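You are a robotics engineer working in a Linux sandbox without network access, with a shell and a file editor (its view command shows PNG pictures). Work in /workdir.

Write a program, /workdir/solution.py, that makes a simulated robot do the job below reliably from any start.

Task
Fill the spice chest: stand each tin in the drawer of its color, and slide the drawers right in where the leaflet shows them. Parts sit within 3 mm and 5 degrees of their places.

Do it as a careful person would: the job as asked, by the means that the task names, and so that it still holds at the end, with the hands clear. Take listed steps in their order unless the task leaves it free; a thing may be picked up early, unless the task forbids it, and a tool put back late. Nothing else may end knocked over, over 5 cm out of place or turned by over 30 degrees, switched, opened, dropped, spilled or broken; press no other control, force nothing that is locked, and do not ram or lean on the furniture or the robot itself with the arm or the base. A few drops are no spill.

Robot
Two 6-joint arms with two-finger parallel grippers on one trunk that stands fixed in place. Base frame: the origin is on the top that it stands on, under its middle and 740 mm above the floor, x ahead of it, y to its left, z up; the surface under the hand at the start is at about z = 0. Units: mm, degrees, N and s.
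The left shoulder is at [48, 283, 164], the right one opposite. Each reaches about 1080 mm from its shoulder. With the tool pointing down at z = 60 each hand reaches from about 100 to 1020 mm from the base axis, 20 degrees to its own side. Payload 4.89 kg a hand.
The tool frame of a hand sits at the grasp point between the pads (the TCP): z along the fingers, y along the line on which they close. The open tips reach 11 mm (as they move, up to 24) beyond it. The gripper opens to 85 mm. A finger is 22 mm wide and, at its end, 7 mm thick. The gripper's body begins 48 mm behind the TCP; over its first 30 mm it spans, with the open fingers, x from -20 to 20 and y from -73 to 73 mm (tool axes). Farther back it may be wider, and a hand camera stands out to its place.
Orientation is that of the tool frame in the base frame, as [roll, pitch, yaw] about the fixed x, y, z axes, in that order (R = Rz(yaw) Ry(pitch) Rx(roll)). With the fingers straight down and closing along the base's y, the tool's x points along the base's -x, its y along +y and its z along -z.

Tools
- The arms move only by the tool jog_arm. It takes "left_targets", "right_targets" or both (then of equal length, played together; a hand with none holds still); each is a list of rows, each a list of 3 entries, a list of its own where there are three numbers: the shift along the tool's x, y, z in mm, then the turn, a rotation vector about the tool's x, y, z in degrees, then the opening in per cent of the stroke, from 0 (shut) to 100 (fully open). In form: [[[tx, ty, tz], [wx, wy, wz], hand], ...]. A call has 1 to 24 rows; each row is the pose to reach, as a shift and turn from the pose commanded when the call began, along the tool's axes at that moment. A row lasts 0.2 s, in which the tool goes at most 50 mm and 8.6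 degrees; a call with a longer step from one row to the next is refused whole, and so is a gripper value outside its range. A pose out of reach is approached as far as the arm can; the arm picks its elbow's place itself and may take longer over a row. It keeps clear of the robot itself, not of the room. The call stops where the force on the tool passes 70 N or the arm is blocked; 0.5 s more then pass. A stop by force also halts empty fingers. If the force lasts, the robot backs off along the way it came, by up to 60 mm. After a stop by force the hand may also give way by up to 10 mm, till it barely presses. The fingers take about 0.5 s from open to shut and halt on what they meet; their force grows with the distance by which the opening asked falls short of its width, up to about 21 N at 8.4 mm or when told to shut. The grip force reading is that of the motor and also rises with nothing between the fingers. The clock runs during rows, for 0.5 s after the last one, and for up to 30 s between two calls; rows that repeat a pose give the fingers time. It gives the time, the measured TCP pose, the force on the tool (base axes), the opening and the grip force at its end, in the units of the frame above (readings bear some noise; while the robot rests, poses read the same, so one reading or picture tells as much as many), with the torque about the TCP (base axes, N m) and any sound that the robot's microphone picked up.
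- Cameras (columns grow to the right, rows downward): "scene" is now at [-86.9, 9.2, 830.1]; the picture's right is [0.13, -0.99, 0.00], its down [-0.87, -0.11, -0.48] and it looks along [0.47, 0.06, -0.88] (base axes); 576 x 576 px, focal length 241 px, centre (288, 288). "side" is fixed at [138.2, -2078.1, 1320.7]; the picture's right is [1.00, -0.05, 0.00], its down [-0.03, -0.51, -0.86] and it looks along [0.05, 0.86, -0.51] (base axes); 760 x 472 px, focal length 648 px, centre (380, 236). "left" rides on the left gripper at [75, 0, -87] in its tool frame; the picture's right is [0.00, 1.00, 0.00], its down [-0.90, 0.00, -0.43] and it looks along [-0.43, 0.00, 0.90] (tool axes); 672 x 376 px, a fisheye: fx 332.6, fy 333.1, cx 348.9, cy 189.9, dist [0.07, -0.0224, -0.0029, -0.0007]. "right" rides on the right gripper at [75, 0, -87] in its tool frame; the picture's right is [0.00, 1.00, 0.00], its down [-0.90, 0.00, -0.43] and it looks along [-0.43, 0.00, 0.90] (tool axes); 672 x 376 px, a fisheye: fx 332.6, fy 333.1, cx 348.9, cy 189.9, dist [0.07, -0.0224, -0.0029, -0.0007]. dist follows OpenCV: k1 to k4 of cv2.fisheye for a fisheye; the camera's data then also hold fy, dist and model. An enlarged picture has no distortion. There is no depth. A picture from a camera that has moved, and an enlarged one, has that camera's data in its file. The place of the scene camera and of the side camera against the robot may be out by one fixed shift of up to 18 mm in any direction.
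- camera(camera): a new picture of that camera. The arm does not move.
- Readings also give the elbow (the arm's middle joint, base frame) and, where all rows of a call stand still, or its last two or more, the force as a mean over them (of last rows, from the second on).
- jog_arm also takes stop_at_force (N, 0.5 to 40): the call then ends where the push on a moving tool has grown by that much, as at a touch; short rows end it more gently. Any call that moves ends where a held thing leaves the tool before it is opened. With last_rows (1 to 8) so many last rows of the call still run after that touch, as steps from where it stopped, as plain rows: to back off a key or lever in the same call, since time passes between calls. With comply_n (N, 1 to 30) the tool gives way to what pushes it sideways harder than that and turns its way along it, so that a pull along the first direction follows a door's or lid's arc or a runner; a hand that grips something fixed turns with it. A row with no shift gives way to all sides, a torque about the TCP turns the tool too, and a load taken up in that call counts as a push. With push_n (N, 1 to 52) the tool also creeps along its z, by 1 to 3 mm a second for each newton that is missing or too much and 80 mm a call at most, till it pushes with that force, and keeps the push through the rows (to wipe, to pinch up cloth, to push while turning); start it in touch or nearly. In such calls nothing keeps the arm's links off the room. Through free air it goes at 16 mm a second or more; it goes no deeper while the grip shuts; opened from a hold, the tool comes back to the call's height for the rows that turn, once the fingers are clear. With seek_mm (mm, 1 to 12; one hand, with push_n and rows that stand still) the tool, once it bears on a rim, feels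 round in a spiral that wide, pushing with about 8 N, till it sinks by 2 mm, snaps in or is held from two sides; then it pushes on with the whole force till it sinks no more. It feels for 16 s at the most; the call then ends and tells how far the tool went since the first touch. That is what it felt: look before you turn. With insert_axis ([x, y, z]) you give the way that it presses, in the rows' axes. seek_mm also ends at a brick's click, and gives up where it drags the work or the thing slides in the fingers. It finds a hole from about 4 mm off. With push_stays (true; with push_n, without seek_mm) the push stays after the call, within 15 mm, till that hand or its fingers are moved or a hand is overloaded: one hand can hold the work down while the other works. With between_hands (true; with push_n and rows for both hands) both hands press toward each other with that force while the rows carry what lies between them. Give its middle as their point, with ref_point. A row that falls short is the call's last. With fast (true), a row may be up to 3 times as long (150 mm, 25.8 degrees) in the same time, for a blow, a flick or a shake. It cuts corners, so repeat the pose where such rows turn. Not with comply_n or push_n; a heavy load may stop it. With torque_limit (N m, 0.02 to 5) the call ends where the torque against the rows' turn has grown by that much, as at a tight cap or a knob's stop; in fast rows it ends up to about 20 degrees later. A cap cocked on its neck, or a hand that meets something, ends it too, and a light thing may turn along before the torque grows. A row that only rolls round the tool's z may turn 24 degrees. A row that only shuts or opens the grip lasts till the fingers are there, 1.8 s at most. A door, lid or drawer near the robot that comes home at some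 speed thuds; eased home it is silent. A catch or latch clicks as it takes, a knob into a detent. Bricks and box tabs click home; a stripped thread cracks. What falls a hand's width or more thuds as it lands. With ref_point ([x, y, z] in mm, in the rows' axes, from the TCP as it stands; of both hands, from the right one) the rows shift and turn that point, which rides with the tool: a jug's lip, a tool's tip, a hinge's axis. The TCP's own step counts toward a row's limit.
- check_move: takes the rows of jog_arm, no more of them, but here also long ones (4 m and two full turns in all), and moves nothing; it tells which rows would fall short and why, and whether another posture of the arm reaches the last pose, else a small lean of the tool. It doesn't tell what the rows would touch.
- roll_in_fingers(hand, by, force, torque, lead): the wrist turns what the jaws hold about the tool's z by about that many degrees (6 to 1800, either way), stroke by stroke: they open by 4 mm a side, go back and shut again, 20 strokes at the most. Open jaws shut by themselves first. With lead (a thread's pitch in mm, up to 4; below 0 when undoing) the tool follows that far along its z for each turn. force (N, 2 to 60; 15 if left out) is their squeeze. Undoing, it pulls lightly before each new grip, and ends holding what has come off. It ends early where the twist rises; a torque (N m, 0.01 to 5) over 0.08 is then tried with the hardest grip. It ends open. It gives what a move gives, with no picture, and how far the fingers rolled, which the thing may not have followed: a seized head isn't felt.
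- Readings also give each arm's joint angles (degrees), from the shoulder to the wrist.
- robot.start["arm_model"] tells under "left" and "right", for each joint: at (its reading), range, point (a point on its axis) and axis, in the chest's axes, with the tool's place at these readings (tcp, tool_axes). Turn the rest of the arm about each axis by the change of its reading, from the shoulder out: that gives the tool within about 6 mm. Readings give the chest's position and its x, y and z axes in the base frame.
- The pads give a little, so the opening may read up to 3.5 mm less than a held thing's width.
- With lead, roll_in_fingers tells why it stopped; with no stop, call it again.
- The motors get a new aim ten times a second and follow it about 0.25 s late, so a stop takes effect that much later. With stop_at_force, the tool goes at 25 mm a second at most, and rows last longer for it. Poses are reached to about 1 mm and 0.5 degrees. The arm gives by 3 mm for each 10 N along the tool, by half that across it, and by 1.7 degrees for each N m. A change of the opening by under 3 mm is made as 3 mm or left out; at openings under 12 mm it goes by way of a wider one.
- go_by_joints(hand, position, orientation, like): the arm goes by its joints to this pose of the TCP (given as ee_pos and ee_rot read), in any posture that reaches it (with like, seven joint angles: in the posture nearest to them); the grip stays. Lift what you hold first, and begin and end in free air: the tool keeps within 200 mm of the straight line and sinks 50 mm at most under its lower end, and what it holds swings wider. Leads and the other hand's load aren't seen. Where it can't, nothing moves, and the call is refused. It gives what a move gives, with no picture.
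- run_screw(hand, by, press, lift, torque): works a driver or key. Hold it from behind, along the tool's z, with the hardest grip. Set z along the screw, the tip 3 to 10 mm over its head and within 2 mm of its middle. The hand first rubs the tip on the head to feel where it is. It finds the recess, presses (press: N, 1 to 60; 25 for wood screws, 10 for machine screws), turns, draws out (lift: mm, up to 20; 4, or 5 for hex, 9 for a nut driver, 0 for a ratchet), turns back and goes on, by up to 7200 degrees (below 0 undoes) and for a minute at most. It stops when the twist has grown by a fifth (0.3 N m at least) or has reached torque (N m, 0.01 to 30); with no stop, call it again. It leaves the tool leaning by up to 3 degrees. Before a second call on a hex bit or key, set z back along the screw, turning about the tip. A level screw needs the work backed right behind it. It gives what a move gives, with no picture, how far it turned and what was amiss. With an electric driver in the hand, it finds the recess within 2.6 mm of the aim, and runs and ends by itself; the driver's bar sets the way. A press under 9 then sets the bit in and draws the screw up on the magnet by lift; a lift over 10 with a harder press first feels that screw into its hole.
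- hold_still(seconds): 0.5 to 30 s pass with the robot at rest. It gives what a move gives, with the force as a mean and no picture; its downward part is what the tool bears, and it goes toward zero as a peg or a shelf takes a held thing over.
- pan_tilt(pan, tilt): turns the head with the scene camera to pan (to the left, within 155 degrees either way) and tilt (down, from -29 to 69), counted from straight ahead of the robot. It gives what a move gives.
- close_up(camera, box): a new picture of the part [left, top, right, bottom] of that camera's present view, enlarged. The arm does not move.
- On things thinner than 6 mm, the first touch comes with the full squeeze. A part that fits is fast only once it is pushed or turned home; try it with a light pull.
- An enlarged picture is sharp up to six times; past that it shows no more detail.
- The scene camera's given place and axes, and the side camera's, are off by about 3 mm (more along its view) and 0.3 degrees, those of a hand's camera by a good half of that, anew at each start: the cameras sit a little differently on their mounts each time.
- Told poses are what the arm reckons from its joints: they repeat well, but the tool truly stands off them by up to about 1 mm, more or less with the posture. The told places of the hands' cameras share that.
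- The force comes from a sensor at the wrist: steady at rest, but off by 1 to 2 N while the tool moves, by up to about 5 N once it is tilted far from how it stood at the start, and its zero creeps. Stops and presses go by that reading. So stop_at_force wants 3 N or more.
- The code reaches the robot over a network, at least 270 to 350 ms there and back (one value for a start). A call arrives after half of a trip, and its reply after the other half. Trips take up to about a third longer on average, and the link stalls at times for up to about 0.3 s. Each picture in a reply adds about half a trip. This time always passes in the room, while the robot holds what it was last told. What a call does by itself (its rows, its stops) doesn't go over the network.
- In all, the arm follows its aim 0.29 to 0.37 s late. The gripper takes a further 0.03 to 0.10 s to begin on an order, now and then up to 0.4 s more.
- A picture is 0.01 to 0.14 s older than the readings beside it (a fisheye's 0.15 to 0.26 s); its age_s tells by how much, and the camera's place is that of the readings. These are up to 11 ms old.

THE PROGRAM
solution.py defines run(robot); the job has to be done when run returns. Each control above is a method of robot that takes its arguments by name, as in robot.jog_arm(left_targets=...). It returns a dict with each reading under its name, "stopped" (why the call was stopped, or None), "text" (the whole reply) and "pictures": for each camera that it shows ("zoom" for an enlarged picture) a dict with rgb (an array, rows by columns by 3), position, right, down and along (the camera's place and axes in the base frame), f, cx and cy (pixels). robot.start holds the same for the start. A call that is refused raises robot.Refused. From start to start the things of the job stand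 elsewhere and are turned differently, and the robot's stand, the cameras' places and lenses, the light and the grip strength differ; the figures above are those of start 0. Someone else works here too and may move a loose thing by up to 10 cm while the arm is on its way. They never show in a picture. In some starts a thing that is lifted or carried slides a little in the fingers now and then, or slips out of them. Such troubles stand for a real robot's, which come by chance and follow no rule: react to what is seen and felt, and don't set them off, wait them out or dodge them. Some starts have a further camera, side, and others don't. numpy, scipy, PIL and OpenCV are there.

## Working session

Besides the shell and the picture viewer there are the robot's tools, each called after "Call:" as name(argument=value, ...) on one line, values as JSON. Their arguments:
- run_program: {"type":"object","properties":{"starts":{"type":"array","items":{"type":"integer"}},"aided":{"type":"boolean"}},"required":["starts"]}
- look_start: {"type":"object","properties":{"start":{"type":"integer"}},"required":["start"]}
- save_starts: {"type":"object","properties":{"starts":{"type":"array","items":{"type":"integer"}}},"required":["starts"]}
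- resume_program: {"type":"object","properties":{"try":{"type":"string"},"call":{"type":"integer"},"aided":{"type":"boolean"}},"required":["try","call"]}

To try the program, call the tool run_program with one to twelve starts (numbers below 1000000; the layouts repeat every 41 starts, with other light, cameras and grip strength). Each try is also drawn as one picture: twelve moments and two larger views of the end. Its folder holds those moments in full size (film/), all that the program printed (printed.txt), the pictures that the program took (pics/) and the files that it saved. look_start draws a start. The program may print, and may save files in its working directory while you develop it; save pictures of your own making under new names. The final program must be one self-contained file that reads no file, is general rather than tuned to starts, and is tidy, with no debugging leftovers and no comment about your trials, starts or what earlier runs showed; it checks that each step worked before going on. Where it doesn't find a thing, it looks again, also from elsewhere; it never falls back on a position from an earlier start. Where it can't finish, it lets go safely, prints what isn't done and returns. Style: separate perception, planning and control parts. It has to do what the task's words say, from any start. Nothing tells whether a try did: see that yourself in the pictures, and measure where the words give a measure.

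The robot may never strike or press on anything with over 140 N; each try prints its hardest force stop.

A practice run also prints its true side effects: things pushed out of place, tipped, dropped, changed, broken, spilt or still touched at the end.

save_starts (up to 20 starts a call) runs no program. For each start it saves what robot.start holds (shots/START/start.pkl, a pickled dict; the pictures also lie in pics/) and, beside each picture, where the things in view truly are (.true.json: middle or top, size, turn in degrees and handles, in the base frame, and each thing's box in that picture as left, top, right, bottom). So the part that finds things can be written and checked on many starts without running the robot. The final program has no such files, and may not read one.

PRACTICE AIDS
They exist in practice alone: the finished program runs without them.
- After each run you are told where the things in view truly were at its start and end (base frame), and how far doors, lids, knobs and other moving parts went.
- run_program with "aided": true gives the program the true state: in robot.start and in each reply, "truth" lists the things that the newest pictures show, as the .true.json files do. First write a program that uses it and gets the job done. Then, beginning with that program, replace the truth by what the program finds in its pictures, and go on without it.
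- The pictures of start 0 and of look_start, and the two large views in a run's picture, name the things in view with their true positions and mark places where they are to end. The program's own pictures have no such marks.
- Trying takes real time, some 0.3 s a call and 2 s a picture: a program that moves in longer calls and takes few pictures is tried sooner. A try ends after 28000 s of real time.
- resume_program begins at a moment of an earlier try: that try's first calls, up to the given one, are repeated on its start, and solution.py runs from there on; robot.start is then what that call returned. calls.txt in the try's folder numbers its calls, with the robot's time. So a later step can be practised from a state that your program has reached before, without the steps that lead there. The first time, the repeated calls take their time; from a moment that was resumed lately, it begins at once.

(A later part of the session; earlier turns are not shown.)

```bash
cd /workdir && cat src/35_finding.py
```

```text
# ======================================================================================
# Perception: finding things
# ======================================================================================

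# Levels of agreement between a pose and the pictures.
STILL_THERE, FOUND, SURE = 0.5, 0.58, 0.74
# The share of its outline from which on a thing counts as seen whole.
WHOLE = 0.85


def spun(ups, step, span=360):
    """Rotations that bring each of a thing's own directions upward, at every heading."""
    return [turn(yaw * Z) @ least_turn(unit(np.asarray(up, float)), Z)
            for up in ups for yaw in np.arange(0, span, step)]


def leaning(count):
    """Upward directions of a thing that stands, or leans over an edge."""
    return [Z] + [turn(a * Z) @ turn(19 * X) @ Z for a in np.arange(count) * 360 / count]


def all_round(count):
    """Directions spread evenly over the sphere."""
    z, angle = np.linspace(-1, 1, 2 * count + 1)[1::2], np.arange(count) * np.pi * (3 - 5 ** 0.5)
    return np.column_stack([np.sqrt(1 - z * z) * np.cos(angle), np.sqrt(1 - z * z) * np.sin(angle), z])


# For each shape the turns that it is likely to have, then all that it can have.
TURNS = {TIN: (spun(leaning(6) + [X, Y], 15, 180), spun([u for u in all_round(70) if u[2] > 0], 15, 180)),
         DRAWER: (spun(leaning(6), 15), spun(all_round(50), 18)),
         FULL_DRAWER: (spun(leaning(6), 15), spun(all_round(50), 18)),
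         CHEST: ([turn(yaw * Z) for yaw in range(-15, 16, 5)], spun([Z], 6))}


def silhouette(view, boxes):
    mask = np.zeros(view.open.shape, np.uint8)
    for centre, axes, half in zip(boxes.centre, boxes.axes, boxes.half):
        corners = centre + (half * lattice(*[(-1, 1)] * 3)) @ axes.T
        if ((corners - view.eye) @ view.rot[:, 2]).min() > 5:
            outline = cv2.convexHull(np.clip(view.project(corners), -5000, 5000).astype(np.int32))
            cv2.fillConvexPoly(mask, outline, 1)
    return mask > 0


@dataclass
class Patch:
    """A patch of one colour in a view: about where it is, its radius and its area."""

    view: View
    spot: np.ndarray
    radius: float
    area: float

    def rank(self):
        """Low for a large patch that is seen from straight above."""
        return -self.area * unit(self.view.eye - self.spot)[2] ** 3

    def repeats(self, other):
        return self.view is other.view and np.linalg.norm(self.spot - other.spot) < 15


def patches(view, colour, explained, ground, lift=25.0):
    """Patches of the colour outside the `explained` boxes, placed `lift` above the `ground`."""
    mask = (view.likeness(colour) * view.open > 0.5) & ~silhouette(view, explained)
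    mask = cv2.morphologyEx(mask.astype(np.uint8), cv2.MORPH_CLOSE, np.ones((3, 3)))
    mask = cv2.morphologyEx(mask, cv2.MORPH_OPEN, np.ones((5, 5)))
    found = []
    for left, top, width, height, count in cv2.connectedComponentsWithStats(mask)[2][1:]:
        if count < 150:
            continue
        ray = unit(view.rays((left + width / 2, top + height / 2)))
        line = view.eye + np.arange(60, 900, 2)[:, None] * ray
        landed = (ground.distance(line) < lift) | (line[:, 2] < lift)
        if landed.any():
            spot = line[landed.argmax()]
            pixel = view.pixel_size(spot)
            found.append(Patch(view, spot, max(width, height) * pixel / 2, count * pixel ** 2))
    return found


def evidence(view, colour, scale, margin):
    """Reduced maps of a view: edges in six directions, then the colour and its absence."""
    def reduced(image):
        return cv2.resize(image, None, fx=scale, fy=scale, interpolation=cv2.INTER_AREA)

    tone, seen, likeness = reduced(view.tone), reduced(view.open), reduced(view.likeness(colour))
    down, right = np.gradient(tone, axis=(0, 1))
    slopes = [np.linalg.norm(np.cos(a) * right + np.sin(a) * down, axis=2) for a in np.arange(6) * np.pi / 6]
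    maps = [cv2.dilate(ramp(slopes[k] - slopes[k - 3], 0, 0.1).astype(np.float32), np.ones((2, 2)))
            for k in range(6)] + [likeness, 1 - likeness]
    unseen = [0.35] * 6 + [0.6, 0.85]
    return np.array([np.pad(cv2.GaussianBlur(image * seen + fill * (1 - seen), (0, 0), 0.6), margin,
                            constant_values=fill) for image, fill in zip(maps, unseen)], np.float32)


@functools.cache
def template(shape, direction):
    points, across, _, outline = edges_facing(shape, shape.middle + 300 * unit(np.array(direction)))
    return points[::2] - shape.middle, across[::2], outline[::2]


def guesses(shape, colour, patch, turns):
    """Slides the shape, in each of the turns, over a patch; gives the best distinct poses."""
    view, cell = patch.view, shape.size / 24
    scale = min(view.pixel_size(patch.spot) / cell, 1.0)
    play = int(np.clip(abs(patch.radius - 0.7 * shape.size) / cell + 6, 6, 24))
    margin = 60 + play
    windows = sliding_window_view(evidence(view, colour, scale, margin), (2 * play + 1,) * 2, axis=(1, 2))
    ranked = []
    for rot in turns:
        points, across, outline = template(shape, tuple(np.round(7 * unit(view.eye - patch.spot) @ rot)))
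        pose = frame(rot, patch.spot - rot @ shape.middle)
        points = patch.spot + points @ rot.T
        middle = view.project(points)
        normal = unit(view.project(points + across @ rot.T) - middle)
        middle = (middle + 0.5) * scale - 0.5
        direction = np.round(np.arctan2(normal[:, 1], normal[:, 0]) * 6 / np.pi).astype(int) % 6
        score = 0
        for layer, places in ((direction, middle), (6, (middle - 1.5 * normal)[outline]),
                              (7, (middle + 1.5 * normal)[outline])):
            column, row = np.clip(np.round(places).astype(int) + margin - play, 0,
                                  np.subtract(windows.shape[2:0:-1], 1)).T
            score = score + windows[layer, row, column].mean(0)
        row, column = np.unravel_index(score.argmax(), score.shape)
        shift = view.rot[:, :2] @ (column - play, row - play) * view.pixel_size(patch.spot) / scale
        ranked.append((score.max(), shifted(pose, shift)))
    best = []
    for score, pose in sorted(ranked, key=lambda entry: -entry[0]):
        if len(best) < 6 and not any(close(pose, other, 20, 25) for _, other in best):
            best.append((score, pose))
    return best


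def identify(shapes, colour, patch, views, company, possible):
    """Which of the shapes the patch is, and how it lies: (agreement, shape, pose)."""
    best = (0.0, None, None)
    for stage in range(2):
        tried = [(score, shape, pose) for shape in shapes
                 for score, pose in guesses(shape, colour, patch, TURNS[shape][stage])]
        tried.sort(key=lambda entry: -entry[0])
        for score, shape, pose in tried[:10]:
            if score < tried[0][0] - (0.12 if best[0] > SURE else 0.3):
                break
            wide = shape.size / 10
            pose = fit(shape, pose, [patch.view], company, colour, rough=(wide, wide), fine=(),
                       freedom=(8, 8, 3, 10, 10, 20))
            pose = fit(shape, pose, views, company, colour, rough=ROUGH)
            quality, shown = agreement(shape, pose, views, company, colour)
            if shown > 0.6 and quality > best[0] and possible(shape, pose):
                best = (quality, shape, pose)
        if best[0] > SURE or best[0] < 0.25:
            break
    return best


@dataclass(eq=False)
class Thing:
    """`pose` is where it was last seen; it is `lost` while it is not known to be there."""

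    name: str
    colour: str
    shape: Shape
    pose: np.ndarray = None
    lost: bool = True

    @property
    def middle(self):
        return apply(self.pose, self.shape.middle)


class Scene:
    """What is known of the things, kept up to date from pictures."""

    def __init__(self):
        self.board, self.chest = Thing("board", "board", BOARD), Thing("chest", "wood", CHEST)
        self.tins = {colour: Thing(f"{colour} tin", colour, TIN) for colour in LEAFLET}
        self.drawers = {colour: Thing(f"{colour} drawer", colour, DRAWER) for colour in LEAFLET}
        self.parts = [*self.drawers.values(), *self.tins.values()]
        self.things = [self.board, self.chest, *self.parts]
        self.held = None
        self.room_origin = None

    # ----- how things stand to each other

    def bay(self, colour):
        """The pose of the drawer of this colour when it is right in."""
        return slid(self.chest.pose, BAYS[LEAFLET[colour]])

    def loaded(self, colour):
        tin, drawer = self.tins[colour], self.drawers[colour]
        if tin.pose is None or drawer.pose is None or tin is self.held:
            return False
        off = inverse(drawer.pose @ TIN_SEAT) @ tin.pose
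        return bool(np.all(np.abs(off[:3, 3]) < (9, 6, 6)) and tilt(off) < 9 and abs(off[0, 0]) > 0.97)

    def miss(self, colour):
        """The step from where a tin should stand in its tray to where it does."""
        return (self.tins[colour].pose - self.drawers[colour].pose @ TIN_AIM)[:3, 3]

    def off_centre(self, colour):
        return np.linalg.norm(self.miss(colour))

    def way_left(self, colour):
        """How far the drawer has still to slide, or None if it does not lie in the mouth of its bay."""
        drawer = self.drawers[colour]
        if drawer.pose is None or drawer is self.held or self.chest.pose is None:
            return None
        off = inverse(self.bay(colour)) @ drawer.pose
        rear = apply(off, TRAY_LENGTH * X)
        inside = 3 < rear[0] < TRAY_LENGTH + 5 and np.all(np.abs(rear[1:]) < 5) and off[0, 0] > 0.98
        return -off[0, 3] if inside and off[2, 2] > 0.98 else None

    def riders(self, thing):
        """The things that move along with this one."""
        if thing is self.chest:
            return [rider for colour, drawer in self.drawers.items() if self.way_left(colour) is not None
                    for rider in (drawer, *self.riders(drawer))]
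        return [self.tins[thing.colour]] if thing.shape is DRAWER and self.loaded(thing.colour) else []

    def carried(self):
        """The tins that stand in drawers and the drawers that lie in bays."""
        return [rider for thing in self.things for rider in self.riders(thing)]

    def moving(self, thing, pose):
        """The poses of a thing and its riders if it goes to `pose`, or away (None)."""
        riders = self.riders(thing)
        step = None if pose is None or not riders else pose @ inverse(thing.pose)
        return {thing: pose, **{rider: None if step is None else step @ rider.pose for rider in riders}}

    def put(self, thing, pose):
        for each, new in self.moving(thing, pose).items():
            each.pose = new
        thing.lost = False

    def hulls(self, changes=()):
        poses = {thing: thing.pose for thing in self.things} | dict(changes)
        return Boxes.joined(thing.shape.hull.at(pose) for thing, pose in poses.items() if pose is not None)

    def company(self, colour, but):
        others = [thing for thing in self.things if not thing.lost and thing not in but]
        return Company(Boxes.joined(thing.shape.boxes.at(thing.pose) for thing in others),
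                       Boxes.joined(thing.shape.hull.at(thing.pose) for thing in others
                                    if thing.colour == colour))

    def on_the_top(self, point):
        """Whether a point is where the parts can be: before the leaflet and short of the next job."""
        x, y = (point - self.room_origin)[:2]
        return point[0] > 20 and x < 172 and -570 < y < 640 and point[2] < 150

    def over_the_board(self, point):
        return np.all(np.abs(apply(inverse(self.board.pose), point)[:2]) < BOARD.high[:2])

    # ----- following things in pictures

    def update(self, views, focus=()):
        """Checks the things that the views show and looks for those that are lost.

        The things in `focus` are measured anew; the others only if they are seen to have moved.
        """
        if self.board.lost:
            self._find_board(views)
        if self.board.lost:
            return
        self.board.pose = fit(BOARD, self.board.pose, views, self.company("board", but=[self.board]),
                              fine=(4, 3, 2, 1.5), freedom=NUDGED)
        if self.chest.lost or self._follow(self.chest, views, self.chest in focus) < STILL_THERE:
            self._find_chest(views)
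        if self.room_origin is None:
            return
        doubtful = {}
        for part in sorted(self.parts, key=lambda part: part is not self.held):
            if not part.lost and (part in focus or part is not self.held):
                quality = self._follow(part, views, part in focus)
                if quality < (STILL_THERE if part in self.carried() else SURE) and part is not self.held:
                    doubtful[part] = quality
        for part in doubtful:
            part.lost = True
        for colour in LEAFLET:
            self._find_parts(colour, views, doubtful)
        for part, quality in doubtful.items():
            part.lost &= quality < STILL_THERE
        for colour in filter(self.loaded, LEAFLET):
            self._seat(self.tins[colour], self.drawers[colour])

    @staticmethod
    def _seat(tin, drawer):
        """Stands a tin that is in its drawer squarely on the floor of the tray."""
        off = inverse(drawer.pose @ TIN_SEAT) @ tin.pose
        tin.pose = drawer.pose @ TIN_SEAT @ frame(turn(180 * (off[0, 0] < 0) * Z),
                                                  np.clip(off[:3, 3], -TIN_PLAY, TIN_PLAY))

    def _find_board(self, views):
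        pose = find_board(views)
        if agreement(BOARD, pose, views, Company(), "board")[0] > FOUND:
            self.put(self.board, pose)

    def _find_chest(self, views):
        """Tries the wooden patches on the board, and takes the best fit that stands on it."""
        self.chest.lost, company, best = True, self.company("wood", but=[self.chest]), FOUND
        found = [patch for view in views for patch in patches(view, "wood", NOTHING, NOTHING, lift=90)
                 if self.over_the_board(patch.spot) and 12000 < patch.area < 90000]
        for patch in sorted(found, key=Patch.rank)[:5]:
            pose = identify([CHEST], "wood", patch, views, Company(),
                            lambda shape, pose: self.over_the_board(apply(pose, shape.middle)))[2]
            if pose is None:
                continue
            pose = frame(turn(heading(pose) * Z), (*pose[:2, 3], BOARD_THICKNESS))
            pose = best_shift(CHEST, pose, views, company, lattice(*[np.arange(-20, 21)] * 2, [0]))
            pose = fit(CHEST, pose, views, company, freedom=ON_ITS_BASE)
            quality = agreement(CHEST, pose, views, company, "wood")[0]
            if quality > best:
                best = quality
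                self.put(self.chest, pose)
            if best > SURE:
                break
        if self.room_origin is None and not self.chest.lost:
            self.room_origin = self.board.pose[:3, 3]

    def _follow(self, thing, views, in_focus):
        """Fits a thing near where it was and tells how well that went; 1 if it is not in view.

        The less likely a change is, the better it has to explain the pictures.
        """
        shape, company = thing.shape, self.company(thing.colour, but=[thing])
        if agreement(shape, thing.pose, views, company, thing.colour)[1] < (0.16 if in_focus else 0.75):
            return 1.0
        best, chosen = (-np.inf, 0.0), None
        for index, (handicap, pose) in enumerate(self._candidates(thing, views, company, in_focus)):
            quality = agreement(shape, pose, views, company, thing.colour)[0]
            if quality - handicap > best[0]:
                best, chosen = (quality - handicap, quality), pose if in_focus or index else thing.pose
            if best[1] > (0.88 if in_focus else SURE):
                break
        if best[1] > STILL_THERE:
            self.put(thing, chosen)
        return best[1]

    def _candidates(self, thing, views, company, in_focus):
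        """Fitted poses with their handicaps: unmoved, slid and turned a little, then freely fitted."""
        shape, held, carried = thing.shape, thing is self.held, thing in self.carried()
        pivot, angles = thing.middle, (0,)
        if held:
            axes, freedom, pivot = views[0].tool[:3, [2, 0, 1]], BETWEEN_PADS, views[0].tool[:3, 3]
            angles += tuple(np.kron((4, 9, 15, 22, 30, 40, 50, 61, 73, 86), (1, -1)))
        elif carried or thing is self.chest:
            axes, freedom = thing.pose[:3, :3], ON_ITS_BASE
        else:
            flat = np.abs(thing.pose[2, :3]).max() > 1 - 1e-6
            axes, freedom = np.eye(3), FREE if in_focus and not flat else ON_ITS_BASE
            angles += (7, -7, 15, -15)

        def snug(start):
            pose = fit(shape, start, views, company, freedom=freedom, axes=axes)
            return self._settled(thing, pose, views) if freedom is FREE else pose

        yield 0.0, snug(thing.pose)
        if held and shape is DRAWER:
            freedom = SLIDING
        for angle in angles:
            start = frame(turn(angle * axes[:, 2]), pivot) @ frame(pos=-pivot) @ thing.pose
            for reach in (3, 12):
                shifts = lattice(*[np.arange(-reach, reach + 1)] * 2, [0]) @ axes.T
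                handicap = 0.02 + (reach + min(abs(angle), 30)) / 400
                yield handicap, snug(best_shift(shape, start, views, company, shifts))
        if not (held or carried or thing is self.chest):
            pose = self._settled(thing, fit(shape, thing.pose, views, company, thing.colour, ROUGH), views)
            if self._rests(shape, pose, views, but=[thing, *self.riders(thing)]):
                yield 0.08, pose

    def _rests(self, shape, pose, views, but):
        """Whether a thing at this pose neither floats nor cuts into another."""
        others = [thing for thing in self.things if not thing.lost and thing not in but]
        skin, boxes = apply(pose, shape.skin), shape.boxes.at(pose)
        gaps = [skin[:, 2].min()]
        for other in others:
            gaps += [other.shape.boxes.at(other.pose).distance(skin).min(),
                     boxes.distance(apply(other.pose, other.shape.skin)).min()]
        distance = min(np.linalg.norm(view.eye - skin.mean(0)) for view in views)
        return abs(min(gaps)) < 0.025 * distance and self.on_the_top(skin.mean(0))

    def _settled(self, thing, pose, views):
        """If the thing seems to lie flat on something, the best pose in which it does."""
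        rot, middle = pose[:3, :3], apply(pose, thing.shape.middle)
        up = rot[:, np.abs(rot[2]).argmax()]
        up = up * np.sign(up[2])
        if up[2] < np.cos(np.radians(10)):
            return pose
        level = frame(pos=middle) @ frame(least_turn(up, Z)) @ frame(pos=-middle) @ pose
        foot = apply(level, thing.shape.corners)[:, 2].min()
        company = self.company(thing.colour, but=[thing, *self.riders(thing)])
        probes = middle * (1, 1, 0) + lattice((-8, 8), (-8, 8), foot + np.arange(9, -10, -0.1))
        solid = probes[(company.screens.distance(probes) <= 0) | (probes[:, 2] <= 0), 2]
        if not len(solid) or solid.max() > foot + 8.9:
            return pose
        sight = min((view.eye - middle for view in views), key=np.linalg.norm)
        company = self.company(thing.colour, but=[thing])
        level = fit(thing.shape, shifted(level, (solid.max() + 0.05 - foot) * sight / sight[2]), views,
                    company, fine=(3, 2.2, 1.6, 1.2, 1.0), freedom=ON_ITS_BASE)
        free, flat = (agreement(thing.shape, p, views, company, thing.colour)[0] for p in (pose, level))
        return level if flat > free - 0.1 else pose

    def _find_parts(self, colour, views, doubtful):
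        """Accounts for the patches of a colour that no known thing explains."""
        tin, drawer, tried = self.tins[colour], self.drawers[colour], []
        ground = self.hulls({part: None for part in self.parts})
        for _ in range(6):
            known = [part for part in self.parts if not part.lost and colour in (part.colour, "cream")]
            explained = Boxes.joined(part.shape.hull.at(part.pose).grown(6) for part in known)
            wanted = [part for part in (tin, drawer) if part.lost]
            fresh = [patch for view in views for patch in patches(view, colour, explained, ground)
                     if self.on_the_top(patch.spot) and patch.area > (500 if wanted else 1400)
                     and not any(patch.repeats(other) for other in tried)]
            if not fresh:
                return
            tried.append(min(fresh, key=Patch.rank))
            candidates = [part for part in wanted or (tin, drawer) if part is not self.held]
            if candidates:
                self._account_for(tried[-1], views, candidates, doubtful)

    def _account_for(self, patch, views, candidates, doubtful):
        """Puts one of the candidates where the patch is, if that beats what is known of it.

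        A fit that is partly hidden counts only for a part that is missing.
        """
        colour = candidates[0].colour
        tin, drawer = self.tins[colour], self.drawers[colour]
        shapes = [part.shape for part in candidates]
        if drawer in candidates and tin is not self.held:
            shapes.append(FULL_DRAWER)
        company = self.company(colour, but=candidates)

        def possible(shape, pose):
            return self._rests(shape, pose, views, but=candidates + [tin] * (shape is FULL_DRAWER))

        quality, shape, pose = identify(shapes, colour, patch, views, company, possible)
        if pose is None:
            return
        part = tin if shape is TIN else drawer
        rival = doubtful.get(part, 0)
        missing = part.lost and rival < STILL_THERE
        whole = agreement(shape, pose, views, company, colour)[1] > WHOLE
        if not (missing or whole) or quality < max(FOUND if missing and whole else SURE, rival + 0.08):
            return
        if shape is TIN and lid_vote(pose, views, company) < 0:
            pose = pose @ frame(turn(180 * X), TIN_HEIGHT * Z)
        if shape is DRAWER and self.loaded(colour):
            tin.lost, tin.pose = True, None
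        part.pose, part.lost = pose, False
        if shape is FULL_DRAWER:
            self.put(tin, pose @ TIN_SEAT)
        self.put(part, self._settled(part, pose, views))
```

```bash
cd /workdir && ls runs/024_start6029 runs/024_start6029/pics | head -20; sed -n 120,200p runs/024_start6029/calls.txt | cut -c1-200; cat dev/hook.py; cat lg.sh
```

```text
runs/024_start6029:
calls.txt
film
film.png
pics
printed.txt
solution.py

runs/024_start6029/pics:
000_left.json
000_left.png
000_right.json
000_right.png
000_scene.json
000_scene.png
000_side.json
000_side.png
007_zoom.json
007_zoom.png
009_zoom.json
120 258.1 s jog_arm
121 258.5 s close_up
122 260.2 s jog_arm
123 264.6 s jog_arm
124 266.7 s jog_arm
125 268.8 s jog_arm
126 270.6 s jog_arm
127 272.1 s jog_arm
128 275.9 s jog_arm
129 276.3 s close_up
130 278.3 s jog_arm
131 278.7 s close_up
132 283.0 s jog_arm
133 285.4 s jog_arm
134 285.9 s close_up
135 288.1 s jog_arm
136 292.5 s jog_arm
137 294.1 s jog_arm
138 296.3 s jog_arm
139 299.4 s jog_arm
140 299.8 s close_up
141 301.7 s jog_arm
142 304.9 s jog_arm
143 305.3 s close_up
144 307.2 s jog_arm
145 309.8 s jog_arm
146 311.4 s jog_arm
147 313.4 s jog_arm
148 313.8 s close_up
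149 319.1 s jog_arm
150 322.5 s jog_arm
151 322.9 s close_up
152 326.6 s jog_arm
153 329.6 s jog_arm
154 330.0 s close_up
155 331.9 s jog_arm
156 336.3 s jog_arm
157 338.4 s jog_arm
158 340.6 s jog_arm
159 344.7 s jog_arm
160 345.1 s close_up
161 347.3 s jog_arm
162 350.5 s jog_arm
163 351.0 s close_up
164 352.4 s jog_arm
165 355.1 s jog_arm
166 356.7 s jog_arm
167 358.6 s jog_arm
168 359.1 s close_up
169 361.4 s jog_arm
170 366.5 s jog_arm
171 366.9 s close_up
172 368.7 s jog_arm
173 373.1 s jog_arm
174 374.6 s jog_arm
175 376.8 s jog_arm
176 380.0 s jog_arm
177 380.5 s close_up
178 383.6 s jog_arm
179 386.9 s jog_arm
180 387.3 s close_up
181 389.6 s jog_arm
182 393.6 s jog_arm
183 395.2 s jog_arm
184 397.2 s jog_arm
185 397.6 s close_up
186 401.9 s jog_arm
187 406.3 s jog_arm
188 406.7 s close_up
189 408.7 s jog_arm
190 409.1 s close_up
191 414.1 s jog_arm
192 414.4 s close_up
193 416.9 s jog_arm
194 417.2 s close_up
195 419.7 s jog_arm
196 420.1 s close_up
197 422.7 s jog_arm
198 423.2 s close_up
199 435.2 s jog_arm
200 436.7 s jog_arm


# ---- dev hook ----
import pickle as _pk, time as _tm, traceback as _tb
_L = open("log.txt", "w", buffering=1); _U = []; _st = {"n": 0, "truth": {}, "job": None, "calls": 0}
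_NAMES = {"cinnamon tin": "red tin", "ginger tin": "yellow tin", "cloves tin": "blue tin", "nutmeg tin": "green tin",
          "allspice tin": "cream tin", "spice chest": "chest"}
def _log(*a): print(f"[{_st['calls']}|{_st['job'].driver.reading.get('time_s', 0):.0f}]", *a, file=_L)
def _r(v, k=1): return np.round(np.asarray(v, float), k).tolist()
_print = print
def print(*a, **k):
    _print(*a, **k)
    if not k: _log("PRINT", *a)
def _wrap(cls, name):
    def deco(f):
        old = getattr(cls, name); setattr(cls, name, lambda self, *a, **k: f(old, self, *a, **k))
    return deco
@_wrap(Job, "__init__")
def _(old, self, robot): old(self, robot); _st["job"] = self
@_wrap(Driver, "close_up")
def _(old, self, hand, box):
    r = self.robot.close_up(camera=hand, box=[int(v) for v in box]); _st["calls"] += 1
    t = r.get("truth") or []
    if isinstance(t, dict): t = t.get("things", [])
    for x in t: _st["truth"][_NAMES.get(x["name"], x["name"].replace(" spice", ""))] = x
    return r["pictures"]["zoom"]
@_wrap(Driver, "_jog")
def _(old, self, hand, poses, **g):
    s = old(self, hand, poses, **g); _st["calls"] += 1
    p = self.pose(hand); e = (p - poses[-1])[:3, 3]
    t = self.reading.get("text", "")
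    for ln in t.splitlines():
        if "sound" in ln.lower() or "microphone" in ln.lower() or "heard" in ln.lower(): _log("SOUND", ln[:150])
    _log("   jog", hand[0], len(poses), _r(p[:3, 3]), "err", _r(e), round(float(apart(p, poses[-1])[1]), 1), "op", self.reading[hand + "_gripper_width"],
         "F", _r(self.force(hand)), g or "", ("STOP " + str(s)[:90]) if s else "")
    return s
@_wrap(View, "__init__")
def _(old, self, picture, camera, balls):
    old(self, picture, camera, balls)
    self.rec = dict(k=_st["n"], pic={k: v for k, v in picture.items() if k != "rgb"}, balls=balls.astype(np.float32)); _st["n"] += 1
def _state(sc): return {t.name: (t.pose, t.lost) for t in sc.things}
@_wrap(Scene, "update")
def _(old, self, views, focus=()):
    before, t0, c = _state(self), _tm.process_time(), views[0].camera
    rec = dict(views=[v.rec for v in views], cam=(c.mount, c.offset, c.board_tone), before=before, held=self.held and self.held.name,
               origin=self.room_origin, focus=[f.name for f in focus if f], truth=dict(_st["truth"]), call=_st["calls"])
    _st["q"] = {}
    old(self, views, focus)
    rec["after"] = _state(self); _U.append(rec); _pk.dump(_U, open("updates.pkl", "wb"))
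    _log(f"LOOK #{len(_U) - 1} {_tm.process_time() - t0:.1f}s held={rec['held']}")
    for t in self.things[1:]:
        b = before[t.name]; x = _st["truth"].get(t.name); s = ""
        if t.pose is not None and x:
            dy = (heading(t.pose) - x["yaw"] - 90 + 90) % 180 - 90
            s = f"err {_r(t.middle - x['centre'])} yaw {dy:.1f} tilt {tilt(t.pose):.1f}/{x['tilt']}"
        moved = t.pose is not None and b[0] is not None and not close(t.pose, b[0], 0.01, 0.01)
        if t in focus or t.lost != b[1] or t.lost or (moved and not close(t.pose, b[0], 3, 3)):
            d = f"d {_r(t.middle - apply(b[0], t.shape.middle))} {apart(t.pose, b[0])[1]:.1f}" if moved else ""
            _log("     ", t.name, "LOST" if t.lost else "", f"q{_st['q'].get(t.name, -1):.2f}", "" if t.pose is None else _r(t.middle, 0), d, s)
    _st["truth"] = {}
@_wrap(Scene, "_follow")
def _(old, self, part, *a, **k):
    q = old(self, part, *a, **k); _st["q"][part.name] = q; return q
@_wrap(Job, "make")
def _(old, self, m):
    if isinstance(m, Push): _log("MOVE push", m.thing.name, m.hand)
    else: _log("MOVE", m.thing.name, m.hand, "->", m.anchor.name if m.anchor else _r(m.goal[:3, 3], 0), f"w{m.grasp.width} c{m.grasp.cost} lean {lean(m.target @ m.grasp.tool):.0f}")
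    return old(self, m)
#!/bin/bash
# lg.sh run from to  (call numbers)
f=$(ls -d /workdir/runs/$1 /workdir/runs/$1* 2>/dev/null | head -1)/log.txt
awk -F'[][|]' -v a=$2 -v b=$3 '$2>=a && $2<=b' $f | sed "s/{'stop_at_force': \([0-9.]*\)}/f\1/; s/STOP stopped in row \([0-9]*\).*/STOP\1/; s/  */ /g; s/, /,/g" | cut -c1-150
```

```bash
cd /workdir && cat dev/util.py | head -60; cat runs/024_start6029/pics/148_zoom.json; python - <<'E'
import glob,cv2,numpy as np,json
fs=sorted(glob.glob('runs/024_start6029/pics/*_zoom.png'))
fs=[f for f in fs if 140<=int(f.split('/')[-1][:3])<=200]
ims=[]
for f in fs:
    im=cv2.resize(cv2.imread(f),(330,330)); cv2.putText(im,f.split('/')[-1][:3],(5,20),0,0.7,(0,255,255),2); ims.append(im)
while len(ims)%5: ims.append(np.zeros_like(ims[0]))
cv2.imwrite('/tmp/o.png',np.vstack([np.hstack(ims[i:i+5]) for i in range(0,len(ims),5)]))
E
```

```text
import cv2,numpy as np,pickle,json,glob
def proj(c,P):
    d=np.asarray(P,float)-c['position']; x=d@np.array(c['right']); y=d@np.array(c['down']); z=d@np.array(c['along'])
    if 'dist' in c:
        r=np.hypot(x,y); th=np.arctan2(r,z); k=c['dist']; td=th*(1+k[0]*th**2+k[1]*th**4+k[2]*th**6+k[3]*th**8)
        return np.stack([c['f']*td*x/r+c['cx'],c['fy']*td*y/r+c['cy']],-1)
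    return np.stack([c['f']*x/z+c['cx'],c['f']*y/z+c['cy']],-1)
def ray(c,uv):
    return np.array(c['along'])+np.array(c['right'])*(uv[0]-c['cx'])/c['f']+np.array(c['down'])*(uv[1]-c['cy'])/c['f']
def shot(s):
    st=pickle.load(open(f'/workdir/shots/{s}/start.pkl','rb'))
    T={}
    for cam in st['pictures']:
        for t in json.load(open(f'/workdir/shots/{s}/pics/000_{cam}.true.json'))['things']: T[t['name']]=t
    return st,T
def grid(ims,n,size=None):
    if size: ims=[cv2.resize(i,size,interpolation=cv2.INTER_AREA if i.shape[1]>size[0] else cv2.INTER_CUBIC) for i in ims]
    ims=list(ims)
    while len(ims)%n: ims.append(ims[0]*0)
    return np.vstack([np.hstack(ims[i:i+n]) for i in range(0,len(ims),n)])cat: runs/024_start6029/pics/148_zoom.json: No such file or directory
```

View /tmp/o.png

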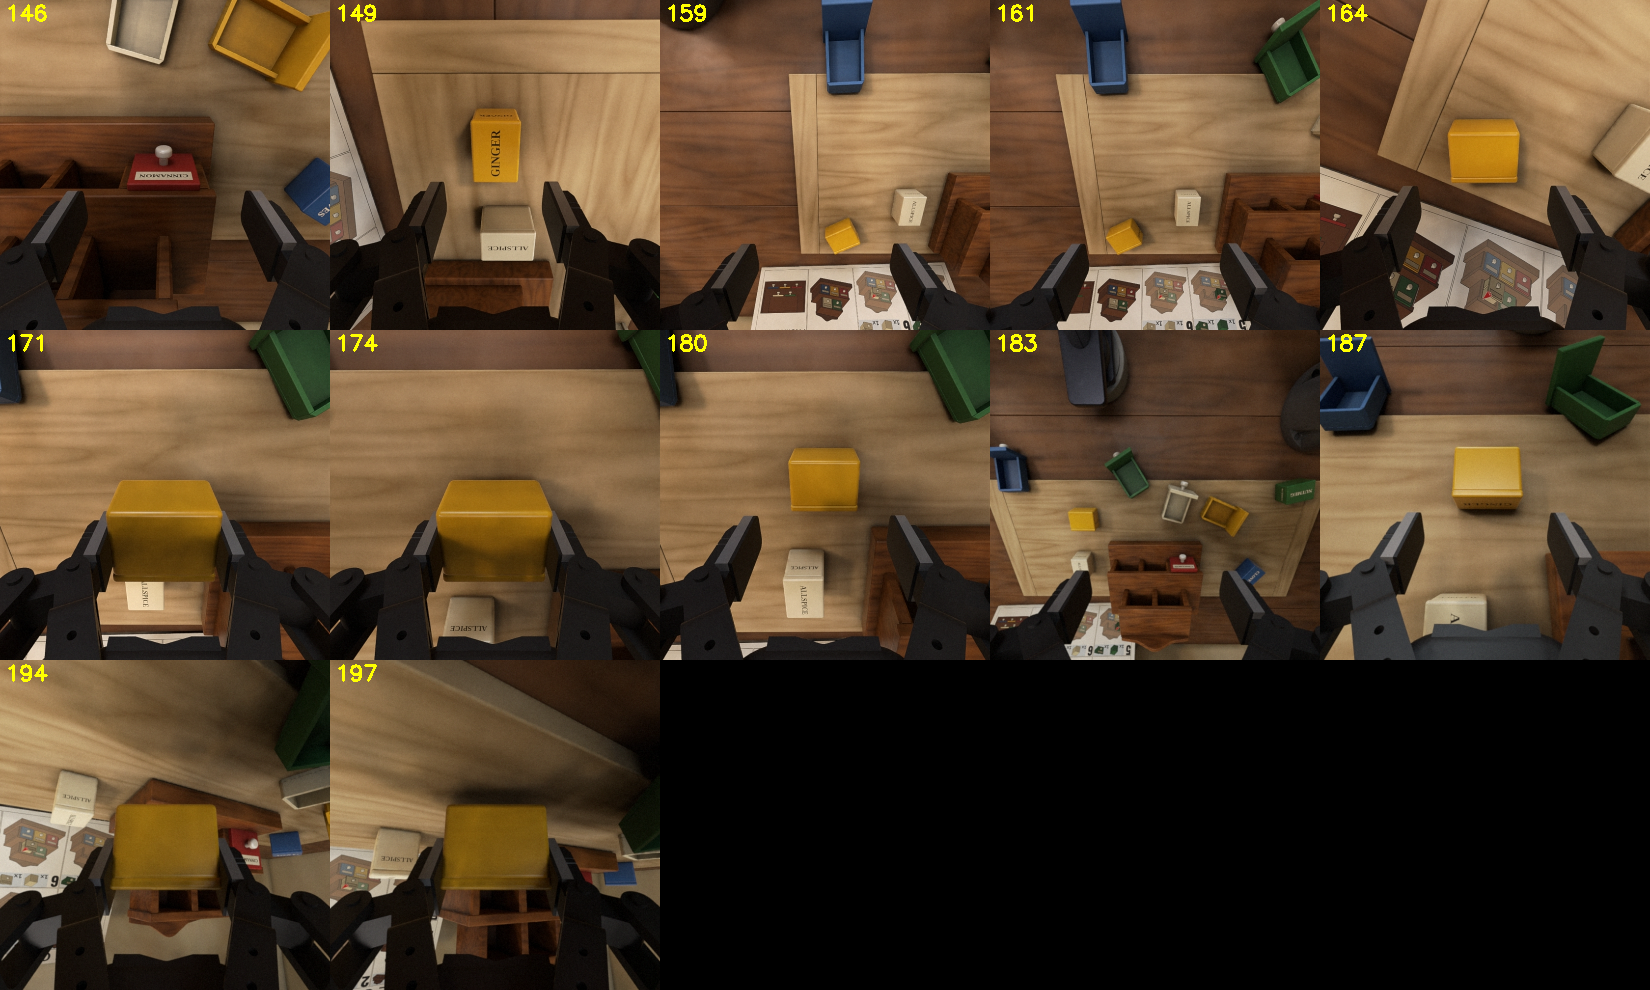

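```bash
cd /workdir && cat > dev/sheet.py <<'E'
import glob,cv2,numpy as np,sys
run,a,b=sys.argv[1],int(sys.argv[2]),int(sys.argv[3])
fs=sorted(glob.glob(f'/workdir/runs/{run}/pics/*_zoom.png'))
fs=[f for f in fs if a<=int(f.split('/')[-1][:3])<=b]
ims=[]
for f in fs:
    im=cv2.resize(cv2.imread(f),(330,330),interpolation=cv2.INTER_AREA); cv2.putText(im,f.split('/')[-1][:3],(5,20),0,0.7,(0,255,255),2); ims.append(im)
while len(ims)%5: ims.append(np.zeros_like(ims[0]))
cv2.imwrite('/tmp/o.png',np.vstack([np.hstack(ims[i:i+5]) for i in range(0,len(ims),5)]))
E
python dev/sheet.py 024_start6029 198 250; cat runs/024_start6029/pics/149_zoom.json
```

```text
{"position": [401.1, -256.1, 219.7], "right": [-1.0, -0.0018, -0.0031], "down": [-0.0029, 0.9039, 0.4277], "along": [0.002, 0.4277, -0.9039], "f": 451.3, "cx": 335.6, "cy": 319.4, "age_s": 0.201}
```

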